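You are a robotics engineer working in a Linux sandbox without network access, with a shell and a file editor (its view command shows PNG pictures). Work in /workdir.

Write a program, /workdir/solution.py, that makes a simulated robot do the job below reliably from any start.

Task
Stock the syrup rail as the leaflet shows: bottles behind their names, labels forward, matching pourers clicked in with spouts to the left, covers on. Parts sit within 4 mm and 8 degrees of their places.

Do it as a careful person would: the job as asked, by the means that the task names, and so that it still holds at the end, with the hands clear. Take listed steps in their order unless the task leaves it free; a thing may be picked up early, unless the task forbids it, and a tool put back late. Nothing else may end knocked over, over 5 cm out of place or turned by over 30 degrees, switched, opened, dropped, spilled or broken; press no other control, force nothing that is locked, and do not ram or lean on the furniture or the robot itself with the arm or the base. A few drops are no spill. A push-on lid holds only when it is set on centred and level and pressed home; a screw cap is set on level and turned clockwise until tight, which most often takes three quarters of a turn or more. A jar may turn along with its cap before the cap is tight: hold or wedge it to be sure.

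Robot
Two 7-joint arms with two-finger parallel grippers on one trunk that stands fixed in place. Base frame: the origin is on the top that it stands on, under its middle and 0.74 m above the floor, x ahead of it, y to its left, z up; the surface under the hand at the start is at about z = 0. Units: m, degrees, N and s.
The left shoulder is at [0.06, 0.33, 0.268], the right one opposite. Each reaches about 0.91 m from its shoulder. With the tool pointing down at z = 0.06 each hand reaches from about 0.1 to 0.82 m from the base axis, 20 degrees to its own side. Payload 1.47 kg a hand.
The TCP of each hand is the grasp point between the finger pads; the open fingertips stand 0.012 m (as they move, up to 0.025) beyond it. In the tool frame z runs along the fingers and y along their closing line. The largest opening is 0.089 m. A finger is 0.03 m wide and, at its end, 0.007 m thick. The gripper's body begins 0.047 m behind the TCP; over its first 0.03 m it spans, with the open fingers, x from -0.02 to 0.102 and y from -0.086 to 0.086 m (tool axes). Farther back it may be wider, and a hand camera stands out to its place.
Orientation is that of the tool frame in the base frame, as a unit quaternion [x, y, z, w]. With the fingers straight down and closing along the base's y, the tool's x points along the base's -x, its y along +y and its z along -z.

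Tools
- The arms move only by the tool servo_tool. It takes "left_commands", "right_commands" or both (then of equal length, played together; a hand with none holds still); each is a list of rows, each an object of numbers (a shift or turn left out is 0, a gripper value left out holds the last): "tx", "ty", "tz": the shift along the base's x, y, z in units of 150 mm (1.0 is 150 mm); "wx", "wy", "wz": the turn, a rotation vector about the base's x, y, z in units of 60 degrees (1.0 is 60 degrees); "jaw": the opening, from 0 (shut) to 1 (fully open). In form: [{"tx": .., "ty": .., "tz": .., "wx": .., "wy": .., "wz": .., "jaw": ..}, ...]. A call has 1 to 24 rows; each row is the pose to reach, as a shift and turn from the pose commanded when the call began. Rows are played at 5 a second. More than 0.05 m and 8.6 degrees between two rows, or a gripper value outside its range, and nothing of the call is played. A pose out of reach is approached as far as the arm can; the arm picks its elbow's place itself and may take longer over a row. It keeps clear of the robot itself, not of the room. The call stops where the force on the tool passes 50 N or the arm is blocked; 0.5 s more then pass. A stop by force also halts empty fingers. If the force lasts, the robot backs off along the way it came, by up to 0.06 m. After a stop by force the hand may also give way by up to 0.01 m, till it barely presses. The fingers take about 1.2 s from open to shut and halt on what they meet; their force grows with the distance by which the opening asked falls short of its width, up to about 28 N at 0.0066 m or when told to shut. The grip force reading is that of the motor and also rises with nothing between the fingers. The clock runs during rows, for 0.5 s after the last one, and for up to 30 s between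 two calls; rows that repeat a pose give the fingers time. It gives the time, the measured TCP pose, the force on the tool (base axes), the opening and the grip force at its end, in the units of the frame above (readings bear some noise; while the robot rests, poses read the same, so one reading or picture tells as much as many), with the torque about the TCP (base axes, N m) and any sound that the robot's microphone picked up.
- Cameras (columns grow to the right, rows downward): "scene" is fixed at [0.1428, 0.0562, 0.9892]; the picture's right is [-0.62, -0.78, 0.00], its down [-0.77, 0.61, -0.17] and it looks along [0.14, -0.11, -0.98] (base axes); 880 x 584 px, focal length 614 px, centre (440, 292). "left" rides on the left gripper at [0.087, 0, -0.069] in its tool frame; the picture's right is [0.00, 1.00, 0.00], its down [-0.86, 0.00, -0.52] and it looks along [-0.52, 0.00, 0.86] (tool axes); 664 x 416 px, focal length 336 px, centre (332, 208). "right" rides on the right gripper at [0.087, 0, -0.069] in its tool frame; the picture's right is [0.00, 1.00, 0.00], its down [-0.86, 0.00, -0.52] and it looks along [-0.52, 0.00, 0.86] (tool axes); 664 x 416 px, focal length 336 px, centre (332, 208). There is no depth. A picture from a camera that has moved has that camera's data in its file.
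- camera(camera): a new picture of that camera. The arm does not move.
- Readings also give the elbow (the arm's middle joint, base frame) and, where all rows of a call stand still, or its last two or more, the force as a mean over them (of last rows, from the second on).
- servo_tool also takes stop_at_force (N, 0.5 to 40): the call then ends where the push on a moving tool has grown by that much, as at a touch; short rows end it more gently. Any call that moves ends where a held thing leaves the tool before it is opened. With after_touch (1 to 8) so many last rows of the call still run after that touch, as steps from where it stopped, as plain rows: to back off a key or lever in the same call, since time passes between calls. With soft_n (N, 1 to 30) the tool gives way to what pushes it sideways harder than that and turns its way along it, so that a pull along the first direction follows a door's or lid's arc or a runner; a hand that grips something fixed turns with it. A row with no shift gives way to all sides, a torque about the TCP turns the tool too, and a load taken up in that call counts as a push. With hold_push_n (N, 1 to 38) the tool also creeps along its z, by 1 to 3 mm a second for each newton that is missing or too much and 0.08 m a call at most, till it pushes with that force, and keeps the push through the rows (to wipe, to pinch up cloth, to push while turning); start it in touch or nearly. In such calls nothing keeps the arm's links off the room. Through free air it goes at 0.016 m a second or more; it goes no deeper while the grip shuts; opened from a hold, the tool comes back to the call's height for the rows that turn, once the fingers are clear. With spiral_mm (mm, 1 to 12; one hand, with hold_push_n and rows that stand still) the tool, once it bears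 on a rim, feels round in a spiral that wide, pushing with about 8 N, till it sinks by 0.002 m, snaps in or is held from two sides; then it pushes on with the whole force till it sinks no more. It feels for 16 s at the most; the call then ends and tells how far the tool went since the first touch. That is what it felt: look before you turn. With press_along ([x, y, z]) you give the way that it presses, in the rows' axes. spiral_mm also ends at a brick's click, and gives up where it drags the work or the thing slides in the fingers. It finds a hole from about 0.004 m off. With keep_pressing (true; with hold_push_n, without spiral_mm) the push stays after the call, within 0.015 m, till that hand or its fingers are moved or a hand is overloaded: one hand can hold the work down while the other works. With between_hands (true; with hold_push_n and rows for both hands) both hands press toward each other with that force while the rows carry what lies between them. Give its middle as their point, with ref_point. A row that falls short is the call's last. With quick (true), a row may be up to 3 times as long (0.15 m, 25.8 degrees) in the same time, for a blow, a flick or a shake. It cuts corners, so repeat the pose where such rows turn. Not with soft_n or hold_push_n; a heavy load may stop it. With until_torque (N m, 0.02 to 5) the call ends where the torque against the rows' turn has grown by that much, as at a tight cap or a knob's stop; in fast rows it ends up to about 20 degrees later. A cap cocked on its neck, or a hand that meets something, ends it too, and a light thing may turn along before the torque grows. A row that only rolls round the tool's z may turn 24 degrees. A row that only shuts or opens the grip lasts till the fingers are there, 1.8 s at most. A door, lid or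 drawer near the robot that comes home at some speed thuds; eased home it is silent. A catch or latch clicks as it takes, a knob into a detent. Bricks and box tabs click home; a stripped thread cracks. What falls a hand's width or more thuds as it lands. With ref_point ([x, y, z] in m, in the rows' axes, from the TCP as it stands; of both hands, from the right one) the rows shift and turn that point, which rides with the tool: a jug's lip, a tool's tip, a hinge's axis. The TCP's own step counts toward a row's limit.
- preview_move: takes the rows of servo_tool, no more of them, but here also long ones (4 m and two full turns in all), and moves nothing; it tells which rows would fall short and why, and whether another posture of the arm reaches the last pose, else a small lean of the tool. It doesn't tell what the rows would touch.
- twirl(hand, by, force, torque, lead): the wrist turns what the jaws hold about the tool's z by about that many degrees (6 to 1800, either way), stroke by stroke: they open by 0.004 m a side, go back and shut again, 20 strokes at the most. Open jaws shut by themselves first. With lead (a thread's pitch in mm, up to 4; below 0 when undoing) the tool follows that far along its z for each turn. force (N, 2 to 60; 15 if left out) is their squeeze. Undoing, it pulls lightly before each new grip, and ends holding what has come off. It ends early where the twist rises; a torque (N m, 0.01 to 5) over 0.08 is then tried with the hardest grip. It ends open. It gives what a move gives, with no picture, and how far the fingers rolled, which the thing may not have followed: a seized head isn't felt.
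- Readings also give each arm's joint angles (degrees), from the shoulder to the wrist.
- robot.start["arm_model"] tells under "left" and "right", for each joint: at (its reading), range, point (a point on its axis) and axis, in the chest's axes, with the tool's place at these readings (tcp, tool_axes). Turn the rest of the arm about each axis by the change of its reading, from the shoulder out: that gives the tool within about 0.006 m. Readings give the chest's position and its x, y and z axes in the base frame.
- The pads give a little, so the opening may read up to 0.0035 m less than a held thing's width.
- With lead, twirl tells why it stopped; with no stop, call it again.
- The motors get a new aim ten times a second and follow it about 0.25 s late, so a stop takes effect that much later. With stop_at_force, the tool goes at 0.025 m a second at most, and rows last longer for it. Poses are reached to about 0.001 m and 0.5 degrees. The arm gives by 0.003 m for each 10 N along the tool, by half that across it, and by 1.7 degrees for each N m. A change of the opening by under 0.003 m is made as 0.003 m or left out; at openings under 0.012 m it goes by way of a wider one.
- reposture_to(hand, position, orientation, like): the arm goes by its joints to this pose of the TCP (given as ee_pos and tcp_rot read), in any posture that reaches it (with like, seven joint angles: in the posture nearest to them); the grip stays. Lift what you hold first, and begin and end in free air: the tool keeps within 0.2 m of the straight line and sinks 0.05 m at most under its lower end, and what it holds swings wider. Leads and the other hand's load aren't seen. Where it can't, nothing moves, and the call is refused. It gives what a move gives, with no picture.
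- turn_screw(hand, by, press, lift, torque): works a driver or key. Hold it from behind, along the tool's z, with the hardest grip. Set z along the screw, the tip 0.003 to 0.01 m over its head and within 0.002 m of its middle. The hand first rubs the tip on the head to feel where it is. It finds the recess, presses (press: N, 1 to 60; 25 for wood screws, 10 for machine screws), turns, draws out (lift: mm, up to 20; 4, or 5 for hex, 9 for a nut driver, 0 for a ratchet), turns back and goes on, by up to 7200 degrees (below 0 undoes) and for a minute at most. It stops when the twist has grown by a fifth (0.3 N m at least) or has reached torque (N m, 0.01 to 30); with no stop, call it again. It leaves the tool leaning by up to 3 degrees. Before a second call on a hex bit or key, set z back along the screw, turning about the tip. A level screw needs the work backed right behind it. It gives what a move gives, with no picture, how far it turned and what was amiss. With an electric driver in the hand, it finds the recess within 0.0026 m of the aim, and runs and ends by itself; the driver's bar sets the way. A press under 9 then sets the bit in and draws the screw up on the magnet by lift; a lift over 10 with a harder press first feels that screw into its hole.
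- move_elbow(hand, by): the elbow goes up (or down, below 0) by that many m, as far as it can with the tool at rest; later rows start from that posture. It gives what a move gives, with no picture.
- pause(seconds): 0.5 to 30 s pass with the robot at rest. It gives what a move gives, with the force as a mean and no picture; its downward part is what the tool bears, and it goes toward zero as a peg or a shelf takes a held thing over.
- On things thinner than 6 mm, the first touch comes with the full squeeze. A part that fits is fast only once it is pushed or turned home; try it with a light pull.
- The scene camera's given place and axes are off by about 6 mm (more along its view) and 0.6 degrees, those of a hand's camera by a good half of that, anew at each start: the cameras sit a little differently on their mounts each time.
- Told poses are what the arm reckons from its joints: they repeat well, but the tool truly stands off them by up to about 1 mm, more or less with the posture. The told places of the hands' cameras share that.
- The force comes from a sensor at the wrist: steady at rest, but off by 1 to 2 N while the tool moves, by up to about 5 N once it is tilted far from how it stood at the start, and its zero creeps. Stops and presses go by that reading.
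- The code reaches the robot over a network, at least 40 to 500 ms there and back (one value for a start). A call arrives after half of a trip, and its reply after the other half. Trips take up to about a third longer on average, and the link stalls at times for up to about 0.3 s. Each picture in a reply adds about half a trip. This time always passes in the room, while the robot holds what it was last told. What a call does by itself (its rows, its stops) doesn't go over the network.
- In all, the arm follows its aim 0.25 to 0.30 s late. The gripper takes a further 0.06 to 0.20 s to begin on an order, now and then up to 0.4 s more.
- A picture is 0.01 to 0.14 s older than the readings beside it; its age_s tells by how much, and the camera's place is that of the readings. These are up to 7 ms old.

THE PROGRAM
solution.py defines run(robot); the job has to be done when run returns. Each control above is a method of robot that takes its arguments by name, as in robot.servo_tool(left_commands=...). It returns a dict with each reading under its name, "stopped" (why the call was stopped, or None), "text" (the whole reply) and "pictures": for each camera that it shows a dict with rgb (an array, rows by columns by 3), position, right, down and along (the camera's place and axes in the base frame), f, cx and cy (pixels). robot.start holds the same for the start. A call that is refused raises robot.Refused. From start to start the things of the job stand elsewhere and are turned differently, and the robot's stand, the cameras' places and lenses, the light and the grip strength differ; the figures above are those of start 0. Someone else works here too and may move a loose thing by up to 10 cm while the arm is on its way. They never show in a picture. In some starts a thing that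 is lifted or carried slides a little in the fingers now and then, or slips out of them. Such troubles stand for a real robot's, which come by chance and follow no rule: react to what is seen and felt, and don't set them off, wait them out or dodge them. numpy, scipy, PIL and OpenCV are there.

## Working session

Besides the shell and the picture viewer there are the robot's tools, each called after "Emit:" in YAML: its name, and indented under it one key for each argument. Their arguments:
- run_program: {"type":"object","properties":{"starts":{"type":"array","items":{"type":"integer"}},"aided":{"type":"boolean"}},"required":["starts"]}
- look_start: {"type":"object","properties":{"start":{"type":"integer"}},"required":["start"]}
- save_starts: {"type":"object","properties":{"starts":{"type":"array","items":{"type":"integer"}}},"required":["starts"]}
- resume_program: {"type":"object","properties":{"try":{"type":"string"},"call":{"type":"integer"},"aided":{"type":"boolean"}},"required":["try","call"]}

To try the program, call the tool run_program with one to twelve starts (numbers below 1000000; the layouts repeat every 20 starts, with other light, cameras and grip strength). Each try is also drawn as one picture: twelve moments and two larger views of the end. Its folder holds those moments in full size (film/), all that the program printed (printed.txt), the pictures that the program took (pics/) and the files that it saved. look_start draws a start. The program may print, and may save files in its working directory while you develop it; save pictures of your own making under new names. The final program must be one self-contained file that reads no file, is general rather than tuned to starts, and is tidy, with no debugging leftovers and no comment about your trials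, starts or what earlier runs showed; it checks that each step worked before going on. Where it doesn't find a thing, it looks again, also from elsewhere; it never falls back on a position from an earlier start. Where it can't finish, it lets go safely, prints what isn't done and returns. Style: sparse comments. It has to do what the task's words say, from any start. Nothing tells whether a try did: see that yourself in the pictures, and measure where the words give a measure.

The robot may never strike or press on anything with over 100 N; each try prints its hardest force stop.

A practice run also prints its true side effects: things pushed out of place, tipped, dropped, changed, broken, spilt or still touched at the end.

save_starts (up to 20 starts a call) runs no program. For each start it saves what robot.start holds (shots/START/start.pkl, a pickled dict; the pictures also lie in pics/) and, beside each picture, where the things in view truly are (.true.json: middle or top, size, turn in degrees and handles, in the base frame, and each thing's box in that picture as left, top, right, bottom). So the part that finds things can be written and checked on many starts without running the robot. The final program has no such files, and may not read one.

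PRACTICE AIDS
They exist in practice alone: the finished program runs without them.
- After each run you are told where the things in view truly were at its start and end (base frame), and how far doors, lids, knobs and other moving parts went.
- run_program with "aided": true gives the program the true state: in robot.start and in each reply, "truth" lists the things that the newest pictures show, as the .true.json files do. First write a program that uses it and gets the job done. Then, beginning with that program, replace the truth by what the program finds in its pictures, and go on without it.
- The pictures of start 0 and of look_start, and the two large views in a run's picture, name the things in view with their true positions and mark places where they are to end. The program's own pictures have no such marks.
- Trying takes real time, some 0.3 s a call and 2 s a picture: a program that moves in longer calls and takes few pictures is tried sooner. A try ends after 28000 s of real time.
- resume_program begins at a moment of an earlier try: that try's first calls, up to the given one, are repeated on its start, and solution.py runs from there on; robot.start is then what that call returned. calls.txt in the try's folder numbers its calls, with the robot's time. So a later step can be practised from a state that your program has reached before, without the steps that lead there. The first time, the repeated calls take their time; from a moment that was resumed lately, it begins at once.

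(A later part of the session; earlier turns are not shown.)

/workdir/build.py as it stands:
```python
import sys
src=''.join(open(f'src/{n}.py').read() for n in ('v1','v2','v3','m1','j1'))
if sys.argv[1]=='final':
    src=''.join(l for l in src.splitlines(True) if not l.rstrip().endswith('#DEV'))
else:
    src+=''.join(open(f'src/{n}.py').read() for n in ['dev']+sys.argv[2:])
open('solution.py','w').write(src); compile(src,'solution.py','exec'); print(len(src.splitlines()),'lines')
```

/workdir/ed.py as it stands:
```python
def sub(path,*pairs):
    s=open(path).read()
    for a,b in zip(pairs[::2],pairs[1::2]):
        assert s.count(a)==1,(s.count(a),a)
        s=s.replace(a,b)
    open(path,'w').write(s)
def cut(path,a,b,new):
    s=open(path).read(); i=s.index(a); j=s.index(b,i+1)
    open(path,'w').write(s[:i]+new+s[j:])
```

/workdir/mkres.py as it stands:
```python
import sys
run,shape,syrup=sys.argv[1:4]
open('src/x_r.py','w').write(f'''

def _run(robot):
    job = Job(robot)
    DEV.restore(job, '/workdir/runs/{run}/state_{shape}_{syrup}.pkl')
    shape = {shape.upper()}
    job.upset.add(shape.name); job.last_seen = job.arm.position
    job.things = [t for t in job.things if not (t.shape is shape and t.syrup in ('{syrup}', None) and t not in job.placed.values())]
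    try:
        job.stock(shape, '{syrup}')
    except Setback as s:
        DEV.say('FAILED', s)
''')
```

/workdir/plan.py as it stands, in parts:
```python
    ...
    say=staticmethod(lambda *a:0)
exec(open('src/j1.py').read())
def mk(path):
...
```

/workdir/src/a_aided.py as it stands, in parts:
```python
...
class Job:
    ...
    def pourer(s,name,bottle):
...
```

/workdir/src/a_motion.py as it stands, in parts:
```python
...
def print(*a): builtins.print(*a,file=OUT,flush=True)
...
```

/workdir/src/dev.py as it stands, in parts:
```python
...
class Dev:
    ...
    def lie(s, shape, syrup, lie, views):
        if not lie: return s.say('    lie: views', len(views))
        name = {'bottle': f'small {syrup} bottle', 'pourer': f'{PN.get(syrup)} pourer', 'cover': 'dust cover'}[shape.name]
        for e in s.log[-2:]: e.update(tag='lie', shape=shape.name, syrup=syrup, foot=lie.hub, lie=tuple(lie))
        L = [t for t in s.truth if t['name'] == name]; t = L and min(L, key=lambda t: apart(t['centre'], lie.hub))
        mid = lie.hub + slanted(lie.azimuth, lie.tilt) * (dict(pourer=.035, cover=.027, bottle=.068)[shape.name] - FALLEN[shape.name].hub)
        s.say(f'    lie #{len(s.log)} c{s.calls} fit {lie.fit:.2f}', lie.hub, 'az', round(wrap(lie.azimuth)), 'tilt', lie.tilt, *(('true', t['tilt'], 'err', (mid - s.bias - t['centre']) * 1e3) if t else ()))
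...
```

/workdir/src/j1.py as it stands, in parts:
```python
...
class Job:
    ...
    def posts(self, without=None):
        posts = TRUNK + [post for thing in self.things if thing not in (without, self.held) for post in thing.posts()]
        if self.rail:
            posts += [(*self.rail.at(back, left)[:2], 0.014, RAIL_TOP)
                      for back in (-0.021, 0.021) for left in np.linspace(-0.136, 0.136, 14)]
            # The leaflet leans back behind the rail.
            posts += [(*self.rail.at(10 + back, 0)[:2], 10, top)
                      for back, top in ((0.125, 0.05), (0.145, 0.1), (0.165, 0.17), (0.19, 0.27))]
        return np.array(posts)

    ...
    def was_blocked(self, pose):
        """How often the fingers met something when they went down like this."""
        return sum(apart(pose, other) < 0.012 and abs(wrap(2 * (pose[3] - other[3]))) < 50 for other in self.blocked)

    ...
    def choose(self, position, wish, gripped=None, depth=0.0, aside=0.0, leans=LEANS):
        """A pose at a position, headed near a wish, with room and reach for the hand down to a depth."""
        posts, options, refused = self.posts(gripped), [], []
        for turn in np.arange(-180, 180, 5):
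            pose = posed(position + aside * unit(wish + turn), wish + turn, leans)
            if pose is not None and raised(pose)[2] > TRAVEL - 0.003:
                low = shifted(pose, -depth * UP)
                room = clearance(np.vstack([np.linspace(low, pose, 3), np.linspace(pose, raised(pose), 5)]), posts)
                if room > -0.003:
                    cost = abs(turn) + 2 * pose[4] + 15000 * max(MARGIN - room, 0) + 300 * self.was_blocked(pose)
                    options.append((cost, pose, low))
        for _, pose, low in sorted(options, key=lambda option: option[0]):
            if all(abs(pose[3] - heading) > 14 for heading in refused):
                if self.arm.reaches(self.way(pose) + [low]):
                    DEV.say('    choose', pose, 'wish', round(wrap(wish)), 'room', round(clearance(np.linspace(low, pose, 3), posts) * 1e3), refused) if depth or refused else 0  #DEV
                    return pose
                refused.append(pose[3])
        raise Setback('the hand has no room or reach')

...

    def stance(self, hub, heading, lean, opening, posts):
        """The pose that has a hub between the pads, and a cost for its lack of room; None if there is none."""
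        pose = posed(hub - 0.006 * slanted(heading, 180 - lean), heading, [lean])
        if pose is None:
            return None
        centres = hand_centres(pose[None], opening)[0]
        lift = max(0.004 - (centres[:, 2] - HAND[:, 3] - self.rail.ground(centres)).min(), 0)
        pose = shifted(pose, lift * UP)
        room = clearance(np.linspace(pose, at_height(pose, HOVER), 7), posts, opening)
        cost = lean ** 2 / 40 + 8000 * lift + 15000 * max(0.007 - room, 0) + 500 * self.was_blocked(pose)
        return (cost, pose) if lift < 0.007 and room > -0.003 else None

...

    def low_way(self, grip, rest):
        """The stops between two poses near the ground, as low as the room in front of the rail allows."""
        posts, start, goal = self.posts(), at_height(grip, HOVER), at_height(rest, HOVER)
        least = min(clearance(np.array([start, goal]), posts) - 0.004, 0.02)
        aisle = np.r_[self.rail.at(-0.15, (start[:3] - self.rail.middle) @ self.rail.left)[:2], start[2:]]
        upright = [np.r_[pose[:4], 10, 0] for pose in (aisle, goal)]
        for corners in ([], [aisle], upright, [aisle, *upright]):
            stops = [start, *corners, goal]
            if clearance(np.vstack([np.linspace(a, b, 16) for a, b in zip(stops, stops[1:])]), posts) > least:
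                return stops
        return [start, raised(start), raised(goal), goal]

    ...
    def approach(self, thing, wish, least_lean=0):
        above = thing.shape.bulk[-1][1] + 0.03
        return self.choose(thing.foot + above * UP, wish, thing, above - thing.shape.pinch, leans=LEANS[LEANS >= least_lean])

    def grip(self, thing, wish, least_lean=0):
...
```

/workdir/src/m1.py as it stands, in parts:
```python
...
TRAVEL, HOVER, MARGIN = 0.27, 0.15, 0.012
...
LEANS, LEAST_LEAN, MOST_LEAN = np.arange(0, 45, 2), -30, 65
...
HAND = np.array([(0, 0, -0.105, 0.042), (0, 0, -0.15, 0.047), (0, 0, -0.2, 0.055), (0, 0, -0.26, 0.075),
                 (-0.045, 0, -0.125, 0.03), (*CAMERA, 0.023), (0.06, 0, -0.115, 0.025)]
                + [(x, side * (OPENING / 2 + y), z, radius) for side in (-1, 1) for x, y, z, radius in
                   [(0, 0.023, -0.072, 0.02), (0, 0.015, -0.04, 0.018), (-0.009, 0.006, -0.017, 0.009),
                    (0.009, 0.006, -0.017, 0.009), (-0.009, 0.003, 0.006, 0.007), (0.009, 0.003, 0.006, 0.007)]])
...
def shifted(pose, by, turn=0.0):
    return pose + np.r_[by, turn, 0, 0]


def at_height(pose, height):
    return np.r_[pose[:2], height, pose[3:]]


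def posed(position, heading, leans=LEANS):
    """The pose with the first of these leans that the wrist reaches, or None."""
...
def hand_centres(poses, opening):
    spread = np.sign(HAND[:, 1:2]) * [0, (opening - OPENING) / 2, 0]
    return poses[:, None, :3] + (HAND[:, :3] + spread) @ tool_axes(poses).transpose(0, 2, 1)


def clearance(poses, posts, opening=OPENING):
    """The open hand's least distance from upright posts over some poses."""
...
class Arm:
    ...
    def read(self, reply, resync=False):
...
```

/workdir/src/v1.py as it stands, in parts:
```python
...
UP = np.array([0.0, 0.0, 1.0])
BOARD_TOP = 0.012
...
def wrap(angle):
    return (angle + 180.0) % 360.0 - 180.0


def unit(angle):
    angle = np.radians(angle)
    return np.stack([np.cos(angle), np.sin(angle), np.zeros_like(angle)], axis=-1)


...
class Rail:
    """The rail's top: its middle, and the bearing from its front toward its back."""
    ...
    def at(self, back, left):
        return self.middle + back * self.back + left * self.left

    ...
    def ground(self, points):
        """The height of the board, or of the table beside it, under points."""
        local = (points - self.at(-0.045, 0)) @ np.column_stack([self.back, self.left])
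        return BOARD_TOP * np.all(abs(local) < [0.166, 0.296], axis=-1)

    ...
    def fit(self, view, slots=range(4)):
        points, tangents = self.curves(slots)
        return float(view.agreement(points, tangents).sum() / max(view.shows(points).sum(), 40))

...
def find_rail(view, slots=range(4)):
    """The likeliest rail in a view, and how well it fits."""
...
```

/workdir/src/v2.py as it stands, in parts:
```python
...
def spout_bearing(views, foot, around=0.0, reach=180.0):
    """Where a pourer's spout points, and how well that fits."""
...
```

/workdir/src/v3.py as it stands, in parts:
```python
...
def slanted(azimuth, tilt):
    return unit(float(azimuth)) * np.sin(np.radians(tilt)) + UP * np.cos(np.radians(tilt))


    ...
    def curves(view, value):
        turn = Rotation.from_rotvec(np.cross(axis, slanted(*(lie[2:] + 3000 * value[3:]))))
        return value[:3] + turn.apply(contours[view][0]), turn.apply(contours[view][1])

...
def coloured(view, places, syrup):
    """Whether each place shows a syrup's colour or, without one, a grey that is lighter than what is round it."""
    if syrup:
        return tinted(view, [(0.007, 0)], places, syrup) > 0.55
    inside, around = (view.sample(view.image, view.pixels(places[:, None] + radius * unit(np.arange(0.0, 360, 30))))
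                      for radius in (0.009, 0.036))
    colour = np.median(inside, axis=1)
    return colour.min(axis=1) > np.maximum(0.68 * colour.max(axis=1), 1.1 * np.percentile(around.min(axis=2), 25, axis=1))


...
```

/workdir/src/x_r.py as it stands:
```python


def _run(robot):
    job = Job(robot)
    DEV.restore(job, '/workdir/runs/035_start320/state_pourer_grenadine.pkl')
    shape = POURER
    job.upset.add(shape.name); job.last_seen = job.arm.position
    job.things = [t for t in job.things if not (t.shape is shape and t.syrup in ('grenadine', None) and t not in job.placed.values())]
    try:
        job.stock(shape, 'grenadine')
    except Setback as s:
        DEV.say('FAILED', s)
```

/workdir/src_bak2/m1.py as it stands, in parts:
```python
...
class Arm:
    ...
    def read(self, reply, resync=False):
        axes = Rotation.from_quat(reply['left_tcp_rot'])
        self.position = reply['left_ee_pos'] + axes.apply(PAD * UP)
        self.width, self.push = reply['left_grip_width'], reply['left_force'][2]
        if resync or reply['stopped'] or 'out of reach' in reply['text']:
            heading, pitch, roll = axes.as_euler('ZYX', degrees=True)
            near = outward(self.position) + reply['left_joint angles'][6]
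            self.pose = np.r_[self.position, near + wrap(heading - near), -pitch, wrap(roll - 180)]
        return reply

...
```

View /workdir/runs/036_start320/film.png

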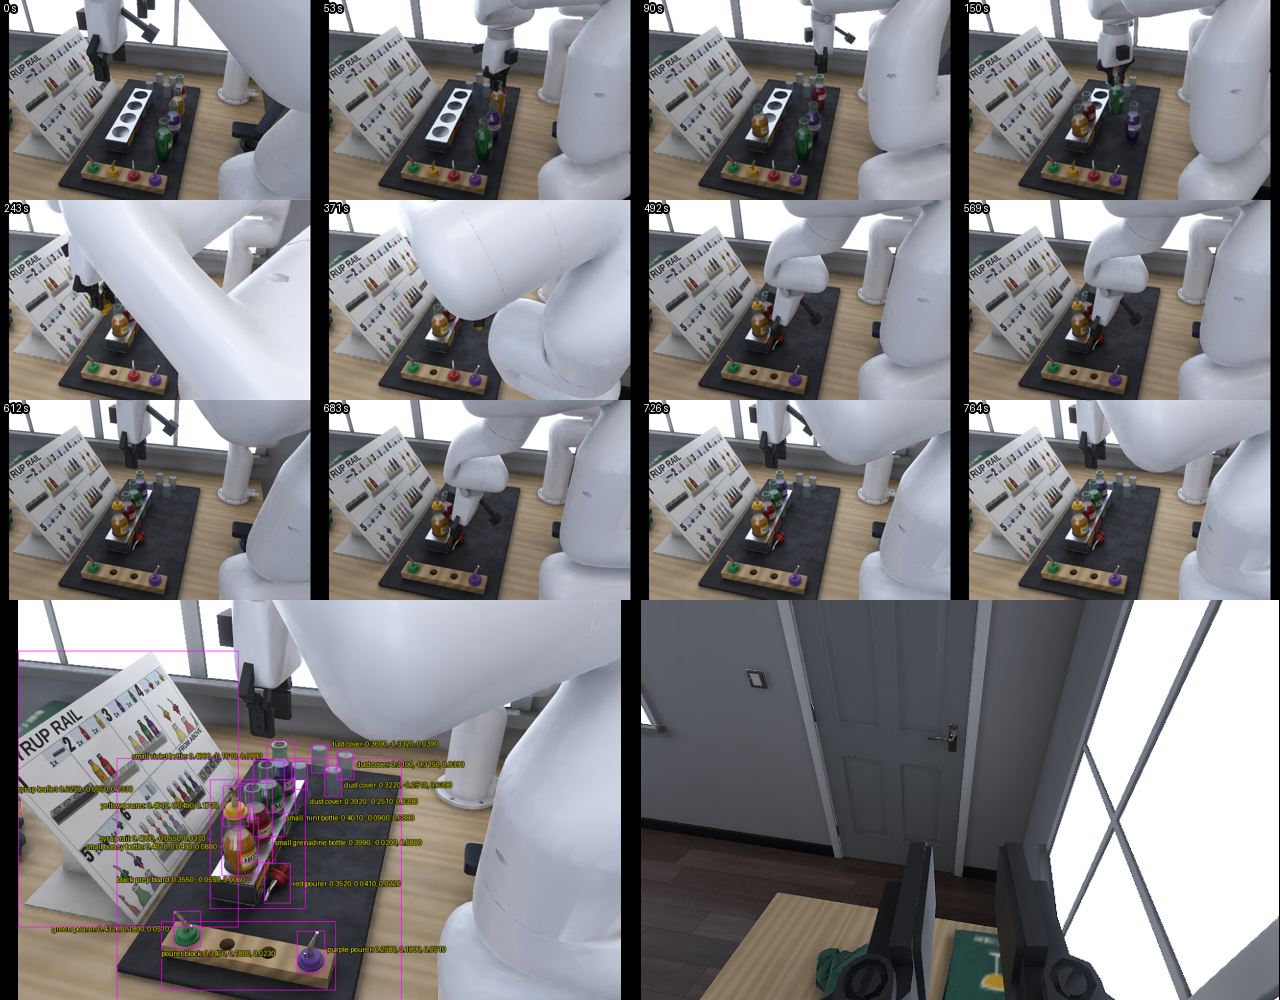

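```bash
cd /workdir && cp -r src src_bak4 && python3 - <<'E'
from ed import *
cut('src/j1.py', '    def stance(self', '    def low_way(self', '''    def stance(self, hub, heading, lean, opening, posts, asides=(0,)):
        """A pose that has a hub between the pads, and a cost for its lack of room; None if there is none."""
        options = []
        for aside in asides:
            pose = posed(hub - 0.006 * slanted(heading, 180 - lean) + aside * unit(float(heading)), heading, [lean])
            if pose is not None:
                centres = hand_centres(pose[None], opening)[0]
                lift = max(0.004 - (centres[:, 2] - HAND[:, 3] - self.rail.ground(centres)).min(), 0)
                pose = shifted(pose, lift * UP)
                room = clearance(np.linspace(pose, at_height(pose, HOVER), 7), posts, opening)
                cost = lean ** 2 / 40 + 8000 * (lift + abs(aside) / 2) + 15000 * max(0.007 - room, 0)
                if lift < 0.007 and room > -0.003:
                    options.append((cost + 500 * self.was_blocked(pose), pose))
        return min(options, key=first, default=None)

    def handlings(self, fallen, lie):
        """Ways to take a fallen thing to the bench, as (grip, rest, opening); those that raise it most come first.

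        Leaning the hand raises it. What can't be raised is laid down along the rail, where it can be.
        """
        posts, bench, options = np.vstack([self.posts(), *self.block]), self.bench(), []
        holds = product([lie.azimuth], fallen.skews) if lie.tilt % 180 else product(range(0, 180, 15), [0])
        tilts = {tilt for tilt in (0, fallen.slack, fallen.tilts[0], lie.tilt) if tilt <= lie.tilt}
        for (azimuth, skew), side, lean, tilt in product(holds, (1, -1), range(LEAST_LEAN, MOST_LEAN + 1, 5), tilts):
            end, offset, kept = lean + side * (lie.tilt - tilt), skew + 90 * (1 - side), tilt == lie.tilt
            if not LEAST_LEAN <= end <= MOST_LEAN or (skew and not kept):
                continue
            crest = fallen.crest if skew > 45 else 0
            opening = fallen.girth + 0.018 + (0 if crest else 0.022 * abs(np.sin(np.radians(skew))))
            grip = self.stance(lie.hub + crest * UP, azimuth + offset, lean, opening, posts,
                               (0, -0.006, 0.006) if skew else (0,))
            sink = (np.array(fallen.profile) - [0, fallen.hub]) @ [np.sin(np.radians(tilt)), -np.cos(np.radians(tilt))]
            hub = np.r_[bench[:2], BOARD_TOP + sink.max() + crest]
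            for turn in (0, 25, -25, 50, -50) if grip else ():
                rest = self.stance(hub, self.rail.turn - 80 + turn + offset, end, opening, posts)
                if rest:
                    cost = 1.3 * grip[0] + rest[0] + abs(skew) + abs(turn) + 3 * tilt + 150 * kept + 1e4 * crest
                    options.append((cost, grip[1], rest[1], opening))
        return [option[1:] for option in sorted(options, key=first)]

''')
sub('src/j1.py', "sorted(options, key=lambda option: option[0])", "sorted(options, key=first)")
E
cat src/v1.py src/v2.py
```

```text
"""Stock the syrup rail: bottles, then pourers, then covers, all with the left hand.

Lengths are in metres, angles in degrees. A thing's place is the middle of its foot.
"""
from collections import namedtuple
from contextlib import suppress
from functools import cache
from itertools import chain, islice, product

import cv2
import numpy as np
from scipy.optimize import least_squares, linear_sum_assignment
from scipy.spatial.transform import Rotation

UP = np.array([0.0, 0.0, 1.0])
BOARD_TOP = 0.012
RAIL_TOP, RAIL_LENGTH, RAIL_WIDTH = 0.062, 0.2922, 0.0679
HOLE_RADIUS, HOLE_PITCH = 0.0259, 0.070

# Hue, hue tolerance and least saturation of each syrup and its pourer, in the leaflet's order.
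SYRUPS = {'honey': (38, 16, 0.54), 'grenadine': (-2, 18, 0.36),
          'mint': (138, 35, 0.26), 'violet': (262, 30, 0.26)}

# rims: (radius, height, angles from and to, either side of the camera); walls: (radius, from, to);
# tint: (radius, height) of rings that show the syrup's colour; bulk: (radius, top) for clearance;
# rest, entry, seat: the foot's height when loose, when it first meets its place, and when home;
# pinch, width: where it is gripped; least_fit: how well its outline must fit in a search.
Shape = namedtuple('Shape', 'name rims walls tint bulk rest entry seat pinch width least_fit')
BOTTLE = Shape('bottle',
               rims=[(0.0139, 0.1363, 0, 180), (0.0093, 0.1356, 0, 180), (0.025, 0.003, 0, 75)],
               walls=[(0.025, 0.008, 0.055)],
               tint=[(0.019, 0.088), (0.019, 0.078), (0.008, 0.05)],
               bulk=[(0.025, 0.1), (0.014, 0.136)],
               rest=BOARD_TOP, entry=RAIL_TOP, seat=0.020, pinch=0.127, width=0.0267, least_fit=0.4)
POURER = Shape('pourer',
               rims=[(0.0174, 0.0188, 0, 75), (0.0174, 0.0208, 75, 120), (0.0132, 0.0299, 0, 150)],
               walls=[],
               tint=[(0.015, 0.0205), (0.009, 0.03)],
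               bulk=[(0.018, 0.03), (0.0125, 0.07)],
               rest=0.016, entry=0.156, seat=0.138, pinch=0.0355, width=0.0267, least_fit=0.58)
COVER = Shape('cover',
              rims=[(0.0149, 0.0517, 0, 180), (0.0151, 0.0003, 0, 90)],
              walls=[(0.015, 0.005, 0.04)],
              tint=[],
              bulk=[(0.0175, 0.054)],
              rest=BOARD_TOP, entry=0.208, seat=0.159, pinch=0.039, width=0.0325, least_fit=0.58)
SQUEEZED_COVER = COVER._replace(walls=[], rims=[(0.0169, 0.0003, 0, 30), (0.0165, 0.0003, 30, 60),
                                                (0.0156, 0.0003, 60, 90), (0.0142, 0.0517, 60, 150)])
SEATED_COVER = COVER._replace(rims=[(0.0159, 0.0517, 30, 90), (0.015, 0.0517, 90, 180)], walls=[(0.0155, 0.015, 0.05)])


def wrap(angle):
    return (angle + 180.0) % 360.0 - 180.0


def unit(angle):
    angle = np.radians(angle)
    return np.stack([np.cos(angle), np.sin(angle), np.zeros_like(angle)], axis=-1)


def bearing(vector):
    return float(np.degrees(np.arctan2(vector[1], vector[0])))


def apart(a, b):
    return np.linalg.norm(np.asarray(a)[..., :2] - np.asarray(b)[..., :2], axis=-1)


def ramp(value, low, high):
    return np.clip((value - low) / (high - low), 0.0, 1.0)


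def arc(centre, radius, angles):
    return centre + radius * unit(angles), unit(angles + 90)


def segment(a, b, count):
    shares = (np.arange(count)[:, None] + 0.5) / count
    return a + (b - a) * shares, np.tile((b - a) / np.linalg.norm(b - a), (count, 1))


def joined(curves):
    return tuple(np.vstack(part) for part in zip(*curves))


def grid(centre, reach, step, yreach=None):
    xs, ys = (np.arange(-round(r / step), round(r / step) + 1) * step for r in (reach, yreach or reach))
    return centre + np.stack(np.meshgrid(xs, ys, [0.0], indexing='ij'), axis=-1).reshape(-1, 3)


class View:
    """A picture with its camera, whose told place is corrected by a mount error."""

    def __init__(self, picture, mount):
        u, _, v = np.linalg.svd(np.column_stack([picture['right'], picture['down'], picture['along']]))
        self.told = np.array(picture['position'], float), u @ v
        self.focal = picture['f']
        self.middle = np.array([picture['cx'], picture['cy']]) - 0.5
        self.remount(mount)

        self.image = cv2.GaussianBlur(picture['rgb'].astype(np.float32), (0, 0), 0.8)
        self.size = np.array(self.image.shape[1::-1])
        gx, gy = (cv2.Sobel(self.image, cv2.CV_32F, *order, scale=0.25) for order in ((1, 0), (0, 1)))
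        xx, yy, xy = (cv2.GaussianBlur(g.sum(axis=2), (0, 0), 0.7) for g in (gx * gx, gy * gy, gx * gy))
        self.grain = max(1.5, float(np.sqrt(np.percentile(xx + yy, 25))))
        self.sharp = np.dstack([xx - yy, 2 * xy]) / (xx + yy + (2.5 * self.grain) ** 2)[..., None]
        self.soft = cv2.GaussianBlur(self.sharp, (0, 0), 1.2)

        hue, saturation, value = cv2.split(cv2.cvtColor(self.image / 255, cv2.COLOR_RGB2HSV))
        self.tints = {syrup: (ramp(-abs(wrap(hue - middle)), -spread - 6, -spread + 6) * ramp(value, 0.06, 0.14)
                              * ramp(saturation, least - 0.07, least + 0.07)).astype(np.float32)
                      for syrup, (middle, spread, least) in SYRUPS.items()}

    def remount(self, mount):
        position, axes = self.told
        self.position = position + axes @ mount[:3]
        self.axes = axes @ Rotation.from_rotvec(mount[3:]).as_matrix()

    def pixels(self, points):
        local = (points - self.position) @ self.axes
        return self.middle + self.focal * local[..., :2] / np.maximum(local[..., 2:], 1e-3)

    def shows(self, points, border=4):
        pixels = self.pixels(points)
        return np.all((pixels > border) & (pixels < self.size - 1 - border), axis=-1)

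    def sample(self, layer, pixels):
        flat = pixels.reshape(-1, 2).astype(np.float32)
        padded = np.pad(flat, ((0, -len(flat) % 1024), (0, 0))).reshape(-1, 1024, 2)
        values = cv2.remap(layer, padded, None, cv2.INTER_LINEAR)
        return values.reshape(-1, *layer.shape[2:])[:len(flat)].reshape(pixels.shape[:-1] + layer.shape[2:])

    def frame(self, points, tangents):
        """Pixels of curve points, and the curve's normals there."""
        pixels = self.pixels(points)
        along = self.pixels(points + 1e-4 * tangents) - pixels
        return pixels, along[..., ::-1] * [-1, 1] / (np.linalg.norm(along, axis=-1, keepdims=True) + 1e-12)

    def agreement(self, points, tangents, soft=False):
        """1 where an edge runs along the curve, -1 where one crosses it, 0 where there is none."""
        pixels, normals = self.frame(points, tangents)
        field = self.sample(self.soft if soft else self.sharp, pixels)
        x, y = normals[..., 0], normals[..., 1]
        return field[..., 0] * (x * x - y * y) + field[..., 1] * 2 * x * y

    def edges(self, points, tangents, window):
        """The strongest edge within so many pixels across each curve point, its normal and weight."""
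        pixels, normals = self.frame(points, tangents)
        offsets = np.arange(-window - 1, window + 1.01, 0.5)
        across = pixels[:, None] + normals[:, None] * offsets[:, None]
        along = (normals[:, ::-1] * [1, -1])[:, None]
        profile = sum(self.sample(self.image, across + k * along) for k in range(-2, 3)) / 5
        slope = 2 * np.linalg.norm(profile[:, 2:] - profile[:, :-2], axis=2)
        best = np.argmax(slope[:, 1:-1], axis=1) + 1
        before, peak, after = (slope[np.arange(len(best)), best + k] for k in (-1, 0, 1))
        shift = offsets[best + 1] + 0.25 * (before - after) / np.minimum(before - 2 * peak + after, -1e-6)
        clear = (peak >= np.maximum(before, after)) & self.shows(points, window + 4)
        weight = clear * ramp(peak, self.grain, 4 * self.grain)
        return pixels + normals * np.where(clear, shift, 0)[:, None], normals, weight


def snap(views, curves, guess, windows, prior=0.0):
    """Adjust parameters till curves(view, parameters) lie on the edges that the views show."""
    value = guess = np.array(guess, float)
    for window in windows:
        found = [view.edges(*curves(view, value), window) for view in views]

        def misses(trial):
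            parts = [prior * (trial - guess)]
            for view, (pixels, normals, weight) in zip(views, found):
                points = curves(view, trial)[0]
                parts.append(((view.pixels(points) - pixels) * normals).sum(axis=1) * weight)
            return np.concatenate(parts)

        value = least_squares(misses, value, loss='cauchy', f_scale=window / 4, x_scale=1e-3, max_nfev=20).x
    return value


def outline(shape, view, feet, spacing=7.5):
    """Points and tangents of the edges that a shape shows to a view, for one foot or many."""
    feet = feet[..., None, :]
    toward = view.position - feet
    facing = np.degrees(np.arctan2(toward[..., 1], toward[..., 0]))
    points, tangents = [], []
    for side in (-1, 1):
        for radius, height, start, end in shape.rims:
            angles = facing + side * np.arange(start + spacing / 2, end, spacing)
            points.append(feet + height * UP + radius * unit(angles))
            tangents.append(unit(angles + 90))
        for radius, low, high in shape.walls:
            grazing = np.degrees(np.arccos(radius / np.maximum(apart(view.position, feet), radius)))
            heights = np.linspace(low, high, int(90 / spacing))[:, None]
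            points.append(feet + radius * unit(facing + side * grazing) + heights * UP)
            tangents.append(np.broadcast_to(UP, points[-1].shape))
    return np.concatenate(points, axis=-2), np.concatenate(tangents, axis=-2)


def likeness(views, shape, feet, rough=False):
    """How well the shape's outline fits at each foot: 1 at best, about 0 by chance."""
    return np.mean([view.agreement(*outline(shape, view, feet, 22.5 if rough else 7.5), soft=rough).mean(axis=-1)
                    for view in views], axis=0)


def tinted(view, rings, feet, syrup):
    """The share of a syrup's colour on rings (radius, height) round each foot."""
    points = np.vstack([height * UP + radius * unit(np.arange(0.0, 360, 45)) for radius, height in rings])
    return view.sample(view.tints[syrup], view.pixels(feet[..., None, :] + points)).mean(axis=-1)


def peaks(places, scores, count, spacing):
    found, scores = [], scores.copy()
    while len(found) < count and scores.max() > 0:
        found.append(places[np.argmax(scores)])
        scores[apart(places, found[-1]) < spacing] = 0
    return found


def locate(views, shape, near, reach, depths=(0.0,), free_height=True):
    """The shape's foot within reach of a guess, and how well it fits there."""
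    feet = np.vstack([grid(near + depth * UP, reach, 0.0014) for depth in depths])
    rough = likeness(views, shape, feet, rough=True)
    feet = np.vstack([grid(foot, 0.0012, 0.0006) for foot in feet[np.argsort(-rough)[:8]]])
    foot = feet[np.argmax(likeness(views, shape, feet))]
    foot = snap(views, lambda view, at: outline(shape, view, at), foot, (2.5, 1.5),
                prior=np.array([1, 1, 300 if free_height else 3e4]))
    return foot, float(likeness(views, shape, foot))


def locate_held(view, shape, pads, heading):
    """The foot of a thing in the fingers, which may have slid down them, and how well it fits."""
    model = SQUEEZED_COVER if shape is COVER else shape
    fits = {slide: locate([view], model, pads - (shape.pinch + slide) * UP, 0.003, free_height=False)
            for slide in np.arange(0, 0.021, 0.004)}
    slide = max(fits, key=lambda slide: fits[slide][1] - 4 * slide)
    foot, fit = fits[slide]
    # One view leaves the depth vague, so go along the ray to where the thing is under the pads.
    ray = foot + 0.7 * shape.pinch * UP - view.position
    off = (foot - pads) @ unit(heading)
    return foot - ray * min((off - np.clip(off, 0, 0.001)) / (ray @ unit(heading)), -slide / ray[2]), fit


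def search(view, shape, middle, syrup=None):
    """The likeliest places of a loose thing round a middle, as (fit, foot), the best first."""
    feet = grid(np.r_[middle[:2], shape.rest], 0.3, 0.003, 0.45)
    feet = feet[view.shows(feet + shape.bulk[0][1] * UP, 8)]
    if not len(feet):
        return []
    if syrup is None:
        scores = np.concatenate([likeness([view], shape, part, rough=True)
                                 for part in np.array_split(feet, len(feet) // 4000 + 1)])
        guesses, reach = peaks(feet, scores, 8, 0.022), 0.003
    else:
        halo = [(shape.bulk[0][0] + 0.012, shape.tint[0][1])]
        scores = tinted(view, shape.tint, feet, syrup) - 0.6 * tinted(view, halo, feet, syrup) - 0.3
        guesses, reach = peaks(feet, scores, 5, 0.022), 0.014
    found = []
    for guess in guesses:
        foot, fit = locate([view], shape, guess, reach, free_height=False)
        if syrup is None or tinted(view, shape.tint, foot, syrup) > 0.35:
            found.append((fit, foot))
    found.sort(key=lambda entry: -entry[0])
    return [entry for i, entry in enumerate(found) if all(apart(entry[1], f[1]) > 0.025 for f in found[:i])]


class Rail:
    """The rail's top: its middle, and the bearing from its front toward its back."""

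    def __init__(self, x, y, turn):
        self.middle, self.turn = np.array([x, y, RAIL_TOP]), turn
        self.back, self.left = unit(turn), unit(turn + 90)

    def at(self, back, left):
        return self.middle + back * self.back + left * self.left

    def hole(self, slot):
        """The top of a hole; slots count from the left."""
        return self.at(0, (1.5 - slot) * HOLE_PITCH)

    def ground(self, points):
        """The height of the board, or of the table beside it, under points."""
        local = (points - self.at(-0.045, 0)) @ np.column_stack([self.back, self.left])
        return BOARD_TOP * np.all(abs(local) < [0.166, 0.296], axis=-1)

    def curves(self, slots=range(4), spacing=7.5):
        corners = [self.at(a * RAIL_WIDTH / 2, b * RAIL_LENGTH / 2)
                   for a, b in ((-1, -1), (1, -1), (1, 1), (-1, 1), (-1, -1))]
        sides = [segment(a, b, int(apart(a, b) * 1300 / spacing)) for a, b in zip(corners, corners[1:])]
        return joined(sides + [arc(self.hole(slot), HOLE_RADIUS, np.arange(0, 360, spacing)) for slot in slots])

    def fit(self, view, slots=range(4)):
        points, tangents = self.curves(slots)
        return float(view.agreement(points, tangents).sum() / max(view.shows(points).sum(), 40))

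    def names(self, view):
        """The slot of each syrup by the colours of the name plates, or None if they are not clear."""
        plate = (np.linspace(-0.018, 0.018, 9)[:, None, None] * self.left
                 + np.linspace(-0.018, -0.008, 4)[:, None] * UP - RAIL_WIDTH / 2 * self.back)
        shares = np.array([[view.sample(view.tints[syrup], view.pixels(self.hole(slot) + plate)).mean()
                            for slot in range(4)] for syrup in SYRUPS])
        rows, slots = linear_sum_assignment(shares, maximize=True)
        return dict(zip(SYRUPS, slots)) if np.sort(shares[rows, slots])[1] > 0.3 else None


def find_rail(view, slots=range(4)):
    """The likeliest rail in a view, and how well it fits."""
    step = 0.002
    xs, ys = np.arange(0.05, 0.7, step), np.arange(-0.55, 0.45, step)
    plane = np.stack(np.meshgrid(xs, ys, [RAIL_TOP], indexing='ij'), axis=-1)[:, :, 0]
    straight, slanted = (view.agreement(plane, unit(angle), soft=True).astype(np.float32) for angle in (0.0, 45.0))
    best = (-np.inf,)
    for turn in np.arange(-40, 40.1, 2):
        points, tangents = Rail(0, 0, turn).curves(slots)
        rows, columns = (np.round(points[:, :2] / step).astype(int) + 80).T
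        doubled = 2 * np.arctan2(tangents[:, 1], tangents[:, 0])
        scores = 0
        for layer, weights in ((straight, np.cos(doubled)), (slanted, np.sin(doubled))):
            kernel = np.zeros((161, 161), np.float32)
            np.add.at(kernel, (rows, columns), weights)
            scores = scores + cv2.filter2D(layer, -1, kernel, borderType=cv2.BORDER_CONSTANT)
        i, j = np.unravel_index(np.argmax(scores), scores.shape)
        best = max(best, (scores[i, j], xs[i], ys[j], turn))
    rail = refit_rail([view], Rail(*best[1:]), slots, (5, 3, 2))
    return rail, rail.fit(view, slots)


def refit_rail(views, rail, slots, windows):
    def placed(value):
        return Rail(value[0], value[1], np.degrees(value[2]))

    guess = [*rail.middle[:2], np.radians(rail.turn)]
    return placed(snap(views, lambda view, value: placed(value).curves(slots), guess, windows, prior=1.0))


def calibrate(views, rail):
    """The camera's mount error and the rail's place, from views of the empty rail."""
    def curves(view, value):
        view.remount(value[:6])
        return Rail(value[6], value[7], np.degrees(value[8])).curves()

    guess = [0] * 6 + [*rail.middle[:2], np.radians(rail.turn)]
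    value = snap(views, curves, guess, (14, 10, 6, 4, 2, 2), prior=10.0)
    for view in views:
        view.remount(value[:6])
    return value[:6], Rail(value[6], value[7], np.degrees(value[8]))


def spout_outline(view, foot, angles):
    """Edges of a pourer's bent tube, its tip and its vent pin, for one spout bearing or many."""
    out = unit(np.asarray(angles, float))[..., None, :]
    bend, tip = foot + 0.0515 * UP, foot + 0.0683 * UP + 0.0094 * out
    along = (tip - bend) / np.linalg.norm(tip - bend, axis=-1, keepdims=True)
    shares = np.linspace(0.2, 0.95, 12)[:, None]
    spine = bend + (tip - bend) * shares
    across = np.cross(along, view.position - spine)
    across *= (0.003 - 0.0007 * shares) / np.linalg.norm(across, axis=-1, keepdims=True)
    ring = np.arange(0.0, 360, 30)
    curves = [(spine + across, along), (spine - across, along),
              arc(tip, 0.0022, ring), arc(foot + 0.0376 * UP - 0.0079 * out, 0.0012, ring)]
    return tuple(np.concatenate([np.broadcast_to(curve[k], spine.shape) for curve in curves], axis=-2) for k in (0, 1))


def spout_bearing(views, foot, around=0.0, reach=180.0):
    """Where a pourer's spout points, and how well that fits."""
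    angles = around + np.arange(-reach, reach, 2.0)
    scores = np.mean([view.agreement(*spout_outline(view, foot, angles)).mean(axis=-1) for view in views], axis=0)

    def curves(view, value):
        return joined([outline(POURER, view, value[:3], 15), spout_outline(view, value[:3], value[3] * 6000)])

    guess = [*foot, angles[np.argmax(scores)] / 6000]
    value = snap(views, curves, guess, (2, 1.5, 1.5), prior=np.array([500, 500, 3000, 1]))
    return float(wrap(value[3] * 6000)), float(scores.max())


def label_bearing(views, foot):
    """Where a bottle's label faces, and how many of its two ends were seen.

    The label is a pale field in a strongly coloured frame.
    """
    step, half = 0.5, 59.0
    angles = np.arange(0, 360, step)
    heights = np.r_[0.0512, np.linspace(0.0565, 0.0715, 9), 0.0772]
    points = foot + 0.0252 * unit(angles) + heights[:, None, None] * UP

    def rolled(values, by):
        return np.roll(values, -round(by / step), axis=-1)

    def contrast(a, b):
        return (a - b) / (a + b + 10)

    field, ends, slopes = np.zeros(len(angles)), np.zeros((2, len(angles))), np.zeros(len(angles))
    for view in views:
        facing = abs(wrap(angles - bearing(view.position - foot)))
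        weight = ramp(-facing, -62, -42) * view.shows(points).all(axis=0)
        pale = view.sample(view.image, view.pixels(points)).min(axis=-1)
        inner = np.percentile(pale[1:-1], 75, axis=0)
        framed = ramp(contrast(inner, np.maximum(pale[0], pale[-1])), 0.08, 0.22)
        field += weight * (framed - 0.4)
        band = pale[1:-1].mean(axis=0)
        for k, side in enumerate((-1, 1)):
            inside, border = rolled(band, -side * 3), rolled(band, side * 2.5)
            ending = rolled(framed, -side * 6) * (1 - rolled(framed, side * 6))
            ends[k] += rolled(weight * ending * ramp(contrast(inside, border), 0.05, 0.25), side * half)
            slopes += rolled(weight * contrast(rolled(band, -side), rolled(band, side)), side * half)
    covered = sum(rolled(field, by) for by in np.arange(-half, half, step)) * step
    best = np.argmax(covered + 15 * ends.sum(axis=0))
    near = (best + np.arange(-10, 11)) % len(angles)
    seen = int((ends[:, near].max(axis=1) > 0.4).sum())
    if seen:
        return float(wrap(angles[near[np.argmax(slopes[near])]])), seen
    likely = np.exp((covered - covered.max()) / 4)
    return bearing(likely @ unit(angles)), 0
```

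```bash
cd /workdir && python3 - <<'E'
from ed import *
s=open('src/j1.py').read().replace('key=first','key=itemgetter(0)'); open('src/j1.py','w').write(s)
sub('src/v1.py', "from itertools import chain, islice, product\n", "from itertools import chain, islice, product\nfrom operator import itemgetter\n")
sub('src/j1.py', "np.linspace(-0.136, 0.136, 14)", "np.linspace(-0.136, 0.136, 20)")
E
python3 mkres.py 035_start320 pourer grenadine && python3 build.py dev x_r
```

```text
1515 lines
```

Emit:
resume_program:
  try: "035_start320"
  call: 302
  aided: true

```text
start 320: the program ran to its end; ended at 688 s after 137 calls; force stops 0; side effects: none; picture: runs/037_start320/film.png
truly, at the start (base frame, m): small honey bottle middle [0.253, -0.097, 0.08], turned -50.0 degrees; dust cover middle [0.31, -0.315, 0.039], turned -90.0 degrees; small grenadine bottle middle [0.261, -0.18, 0.08], turned -115.0 degrees; dust cover middle [0.322, -0.251, 0.039], turned -90.0 degrees; small mint bottle middle [0.261, 0.07, 0.08], turned -75.0 degrees; dust cover middle [0.369, -0.332, 0.039], turned -142.0 degrees; small violet bottle middle [0.251, -0.013, 0.08], turned -140.0 degrees; dust cover middle [0.392, -0.251, 0.039], turned -90.0 degrees; yellow pourer middle [0.374, 0.18, 0.051], turned -20.0 degrees; red pourer middle [0.316, 0.18, 0.051], turned 110.0 degrees; green pourer middle [0.432, 0.18, 0.051], turned -150.0 degrees; purple pourer middle [0.258, 0.18, 0.051], turned 40.0 degrees; pourer block middle [0.345, 0.18, 0.023], turned -90.0 degrees; syrup rail middle [0.4, -0.055, 0.037], turned -90.0 degrees; black prep board middle [0.355, -0.055, 0.006], turned -90.0 degrees; syrup leaflet middle [0.625, -0.055, 0.133], turned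 -90.0 degrees
truly, at the end (base frame, m): small honey bottle middle [0.401, 0.049, 0.088], turned -91.0 degrees; dust cover middle [0.31, -0.315, 0.039], turned -90.0 degrees; small grenadine bottle middle [0.401, -0.02, 0.088], turned -91.0 degrees; dust cover middle [0.322, -0.251, 0.039], turned -90.0 degrees; small mint bottle middle [0.401, -0.09, 0.088], turned -92.0 degrees; dust cover middle [0.369, -0.332, 0.039], turned -142.0 degrees; small violet bottle middle [0.4, -0.161, 0.088], turned -90.0 degrees; dust cover middle [0.392, -0.251, 0.039], turned -90.0 degrees; yellow pourer middle [0.401, 0.049, 0.173], turned -92.0 degrees; red pourer middle [0.401, -0.02, 0.173], turned -90.0 degrees; green pourer middle [0.432, 0.18, 0.051], turned -150.0 degrees; purple pourer middle [0.258, 0.18, 0.051], turned 40.0 degrees; syrup rail middle [0.4, -0.055, 0.037], turned -90.0 degrees; black prep board middle [0.355, -0.055, 0.006], turned -90.0 degrees; syrup leaflet middle [0.625, -0.055, 0.133], turned -90.0 degrees; pourer block middle [0.345, 0.18, 0.023], turned -90.0 degrees
```

```bash
cd /workdir && cat runs/037_start320/log.txt | cut -c1-200 | grep -v FINAL | head -70; python3 mkres.py 035_start322 pourer violet && python3 build.py dev x_r
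```

```text
== pourer grenadine 0 call 0
  survey ['mint 0.70 e1', 'violet 0.81 e0']
  fallen? [(0.7, array([0.349, 0.028])), (0.42, array([0.349, 0.032]))]
    lie #3 c11 fit 0.60 [0.348 0.027 0.028] az 68 tilt 116 true 113 err [ 0.101 -0.354 -0.154]
  right [   0.34     0.028    0.048 -186.635  -15.       0.   ] [  0.261  -0.054   0.048  49.883 -15.      0.   ] 0.052 1 3
    gripped 0.0244 [0.341 0.027 0.05 ]
    rested 0.0236 [ 0.262 -0.054  0.051]
  survey ['violet 0.73 e0']
  fallen? [(0.67, array([ 0.255, -0.075])), (0.44, array([ 0.25 , -0.075]))]
    lie #6 c37 fit 0.58 [ 0.254 -0.076  0.029] az -22 tilt 116 true 116 err [0.151 0.881 0.172]
  right [  0.255  -0.076   0.035 -22.31  -10.      0.   ] [  0.26   -0.051   0.034 -80.117  46.      0.   ] 0.052 1 3
    gripped 0.0348 [ 0.255 -0.077  0.035]
    rested 0.0348 [ 0.26  -0.052  0.034]
  survey ['violet 0.73 e1']
  fallen? [(0.6, array([ 0.261, -0.055]))]
    lie #9 c62 fit 0.66 [ 0.26  -0.056  0.029] az -81 tilt 60 true 60 err [0.341 0.551 0.054]
  right [  0.26   -0.059   0.034 -81.296 -25.      0.   ] [  0.26   -0.052   0.037 -80.117  35.      0.   ] 0.052 1 3
    gripped 0.0344 [ 0.259 -0.059  0.034]
    rested 0.0344 [ 0.26  -0.053  0.037]
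  survey ['grenadine 0.87 e1', 'violet 0.72 e1']
    choose [  0.261  -0.057   0.116 -62.532   0.      0.   ] wish -63 room 54 []
    observe  #11 c85 h-107 l0 fit 0.92 [261.273 -56.554  12.746] err [-0.2 -0.7  0.7] tilt 0
    observe  #12 c88 h-22 l0 fit 0.93 [261.343 -55.763  11.832] err [-0.1  0.1 -0.2] tilt 0
    spout by -20.8 true -20.0 err -0.8
    choose [  0.399  -0.021   0.216 -45.931   0.      0.   ] wish -46 room 19 []
    choose [  0.261  -0.056   0.112 -43.795   0.      0.   ] wish -44 room 33 []
    around   #13 c93 h-44 l0 fit 0.87 [261.52  -56.122  11.832] err [ 0.1 -0.3 -0.2] tilt 0
    choose [  0.399  -0.021   0.216 -64.575   0.      0.   ] wish -65 room 28 []
    low [  0.261  -0.056   0.134 -43.795   0.      0.   ]
    low [  0.28   -0.056   0.134 -41.614   0.      0.   ]
    low [  0.281  -0.02    0.134 -39.172   0.      0.   ]
    route [ 0.399 -0.021] 0.24
    held     #14 c105 h-65 l0 fit 0.54 [399.472 -19.398 180.5  ] err [-1.   1.4 -0.5] tilt 1
    slide est [-0.248  0.899  0.   ] true [1.467 1.151 0.5  ] tilt 1
    target [0.671 0.353] 0.59 shift [ 0.602 -0.866]
    down True 1.0 1.0 0.0268
    observe  #15 c112 h-125 l0 fit 0.85 [400.396 -22.541 140.174] err [-0.  -0.7  1.2] tilt 0
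    observe  #16 c115 h-195 l0 fit 0.84 [400.839 -21.911 138.879] err [ 0.4 -0.1 -0.1] tilt 0
    spout by -0.2 true 1.0 err -1.2
    label1 by 0.4 true 1.0 err -0.6
    choose [  0.401  -0.022   0.239 -90.117   0.      0.   ] wish -90 room 10 []
    around   #17 c119 h-90 l0 fit 0.73 [400.625 -21.711 138.88 ] err [ 0.2  0.1 -0.1] tilt 0
    press 5 15.2 [-0.032 -0.468 -1.4  ] snap
    observe  #18 c132 h-125 l0 fit 0.85 [400.671 -22.311 139.501] err [-0.8 -1.5  1.5] tilt 0
    observe  #19 c135 h-195 l0 fit 0.84 [400.877 -21.643 137.946] err [-0.6 -0.8 -0.1] tilt 0
    spout by -0.0 true 0.0 err -0.0
    label2 by -0.1 true 1.0 err -1.1
1515 lines
```

Emit:
resume_program:
  try: "035_start322"
  call: 608
  aided: true

```text
start 322: the program ran to its end; ended at 1107 s after 186 calls; force stops 0; side effects: none; picture: runs/038_start322/film.png
truly, at the start (base frame, m): small honey bottle middle [0.217, -0.158, 0.08], turned -123.0 degrees; dust cover middle [0.259, -0.381, 0.039], turned -52.0 degrees; small grenadine bottle middle [0.224, -0.234, 0.08], turned -99.0 degrees; dust cover middle [0.272, -0.301, 0.039], turned -90.0 degrees; small mint bottle middle [0.231, 0.023, 0.08], turned 43.0 degrees; dust cover middle [0.322, -0.382, 0.039], turned -57.0 degrees; small violet bottle middle [0.201, -0.063, 0.08], turned -140.0 degrees; dust cover middle [0.342, -0.301, 0.039], turned -90.0 degrees; yellow pourer middle [0.324, 0.13, 0.051], turned -20.0 degrees; red pourer middle [0.266, 0.13, 0.051], turned 110.0 degrees; green pourer middle [0.382, 0.13, 0.051], turned -150.0 degrees; purple pourer middle [0.208, 0.13, 0.051], turned 40.0 degrees; syrup leaflet middle [0.575, -0.105, 0.133], turned -90.0 degrees; syrup rail middle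 [0.35, -0.105, 0.037], turned -90.0 degrees; black prep board middle [0.305, -0.105, 0.006], turned -90.0 degrees; pourer block middle [0.295, 0.13, 0.023], turned -90.0 degrees
truly, at the end (base frame, m): small honey bottle middle [0.35, 0.0, 0.088], turned -91.0 degrees; dust cover middle [0.259, -0.381, 0.039], turned -52.0 degrees; small grenadine bottle middle [0.35, -0.071, 0.088], turned -93.0 degrees; dust cover middle [0.272, -0.301, 0.039], turned -90.0 degrees; small mint bottle middle [0.351, -0.139, 0.088], turned -88.0 degrees; dust cover middle [0.322, -0.382, 0.039], turned -57.0 degrees; small violet bottle middle [0.35, -0.211, 0.088], turned -90.0 degrees; dust cover middle [0.342, -0.301, 0.039], turned -90.0 degrees; yellow pourer middle [0.35, 0.0, 0.173], turned -87.0 degrees; red pourer middle [0.29, 0.015, 0.022], turned -89.0 degrees; green pourer middle [0.22, -0.148, 0.022], turned -25.0 degrees; purple pourer middle [0.35, -0.211, 0.173], turned -87.0 degrees; syrup rail middle [0.35, -0.105, 0.037], turned -90.0 degrees; black prep board middle [0.305, -0.105, 0.006], turned -90.0 degrees; syrup leaflet middle [0.575, -0.105, 0.133], turned -90.0 degrees; pourer block middle [0.295, 0.13, 0.023], turned -90.0 degrees
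```

```bash
cd /workdir && python3 build.py final && awk 'length>120{print FILENAME": "FNR": "length": "$0}' solution.py; grep -n "DEV" solution.py; python3 -m pyflakes solution.py 2>&1 | head; python3 - <<'E'
import ast,re,collections
src=open('solution.py').read(); t=ast.parse(src)
names=collections.Counter(re.findall(r'[A-Za-z_]\w*',src))
for n in ast.walk(t):
    if isinstance(n,(ast.FunctionDef,ast.ClassDef)) and names[n.name]<2: print('unused',n.name)
    if isinstance(n,ast.Name) and isinstance(n.ctx,ast.Store) and names[n.id]<2: print('unused',n.id)
    if isinstance(n,ast.alias) and names[(n.asname or n.name)]<2: print('unused',n.name)
    if isinstance(n,ast.FunctionDef):
        used={x.id for x in ast.walk(n) if isinstance(x,ast.Name) and isinstance(x.ctx,ast.Load)}
        for a in n.args.args:
            if a.arg not in used: print('arg unused',n.name,a.arg)
        for x in ast.walk(n):
            if isinstance(x,ast.Name) and isinstance(x.ctx,ast.Store) and x.id not in used and x.id!='_': print('local unused',n.name,x.id)
E
grep -n "spout_bearing\|slanted" solution.py
```

```text
1365 lines
solution.py: 526: 122:     return colour.min(axis=1) > np.maximum(0.68 * colour.max(axis=1), 1.1 * np.percentile(around.min(axis=2), 25, axis=1))
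solution.py: 671: 121:         self.width, self.push, self.joints = reply['left_grip_width'], reply['left_force'][2], reply['left_joint angles']
solution.py: 974: 125:         return max((self.rail.at(back, left) for left in (0, 0.04, -0.04, 0.08, -0.08) for back in (-0.14, -0.12)), key=room)
solution.py: 1103: 125:         return self.choose(thing.foot + above * UP, wish, thing, above - thing.shape.pinch, leans=LEANS[LEANS >= least_lean])
python3.13: No module named pyflakes
unused run
arg unused sample self
310:    straight, slanted = (view.agreement(plane, unit(angle), soft=True).astype(np.float32) for angle in (0.0, 45.0))
317:        for layer, weights in ((straight, np.cos(doubled)), (slanted, np.sin(doubled))):
363:def spout_bearing(views, foot, around=0.0, reach=180.0):
433:def slanted(azimuth, tilt):
469:            points, tangents = contour(fallen, view.position - hubs.mean(axis=0), slanted(azimuth, tilt),
482:    axis = slanted(lie.azimuth, lie.tilt)
486:        turn = Rotation.from_rotvec(np.cross(axis, slanted(*(lie[2:] + 3000 * value[3:]))))
504:    curves = [contour(fallen, view.position - lie.hub, slanted(*lie[2:]), fallen.girth / 20) for view in views]
907:                    if slanted(lie.azimuth, lie.tilt) @ laid < -0.8:
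957:            pose = posed(hub - distance * slanted(heading, 180 - lean) + aside * unit(heading), heading, [lean])
980:            pose = posed(hub - 0.006 * slanted(heading, 180 - lean) + aside * unit(float(heading)), heading, [lean])
1061:        return tool_axes(rest) @ tool_axes(grip).T @ slanted(lie.azimuth, lie.tilt)
1099:        return wrap(self.rail.turn + 90 - spout_bearing(pourer.views, pourer.foot)[0])
```

```bash
cd /workdir && python3 - <<'E'
from ed import *
sub('src/v2.py', '''def spout_bearing(views, foot, around=0.0, reach=180.0):
    """Where a pourer's spout points, and how well that fits."""
    angles = around + np.arange(-reach, reach, 2.0)
''', '''def spout_bearing(views, foot):
    """Where a pourer's spout points."""
    angles = np.arange(-180, 180, 2.0)
''', "return float(wrap(value[3] * 6000)), float(scores.max())", "return float(wrap(value[3] * 6000))")
s=open('src/j1.py').read().replace('spout_bearing(pourer.views, pourer.foot)[0]','spout_bearing(pourer.views, pourer.foot)'); open('src/j1.py','w').write(s)
sub('src/v1.py', "def find_rail(view, slots=range(4)):", "def find_rail(view):",
    "straight, slanted = (", "straight, diagonal = (", "(slanted, np.sin(doubled))", "(diagonal, np.sin(doubled))",
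    "Rail(0, 0, turn).curves(slots)", "Rail(0, 0, turn).curves()",
    "Rail(*best[1:]), slots, (5, 3, 2))\n    return rail, rail.fit(view, slots)", "Rail(*best[1:]), range(4), (5, 3, 2))\n    return rail, rail.fit(view)")
sub('src/v3.py', '''    colour = np.median(inside, axis=1)
    return colour.min(axis=1) > np.maximum(0.68 * colour.max(axis=1), 1.1 * np.percentile(around.min(axis=2), 25, axis=1))
''', '''    colour, ground = np.median(inside, axis=1), np.percentile(around.min(axis=2), 25, axis=1)
    return colour.min(axis=1) > np.maximum(0.68 * colour.max(axis=1), 1.1 * ground)
''')
sub('src/m1.py', '''        self.width, self.push, self.joints = reply['left_grip_width'], reply['left_force'][2], reply['left_joint angles']
''', '''        self.width, self.push = reply['left_grip_width'], reply['left_force'][2]
        self.joints = reply['left_joint angles']
''')
sub('src/j1.py', '''        return max((self.rail.at(back, left) for left in (0, 0.04, -0.04, 0.08, -0.08) for back in (-0.14, -0.12)), key=room)
''', '''        spots = [self.rail.at(back, left) for left in (0, 0.04, -0.04, 0.08, -0.08) for back in (-0.14, -0.12)]
        return max(spots, key=room)
''', '''        above = thing.shape.bulk[-1][1] + 0.03
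        return self.choose(thing.foot + above * UP, wish, thing, above - thing.shape.pinch, leans=LEANS[LEANS >= least_lean])
''', '''        above, leans = thing.shape.bulk[-1][1] + 0.03, LEANS[LEANS >= least_lean]
        return self.choose(thing.foot + above * UP, wish, thing, above - thing.shape.pinch, leans=leans)
''')
E
python3 build.py final && awk 'length>120{print FNR": "length": "$0}' solution.py; python3 build.py dev
```

```text
1367 lines
1505 lines
```

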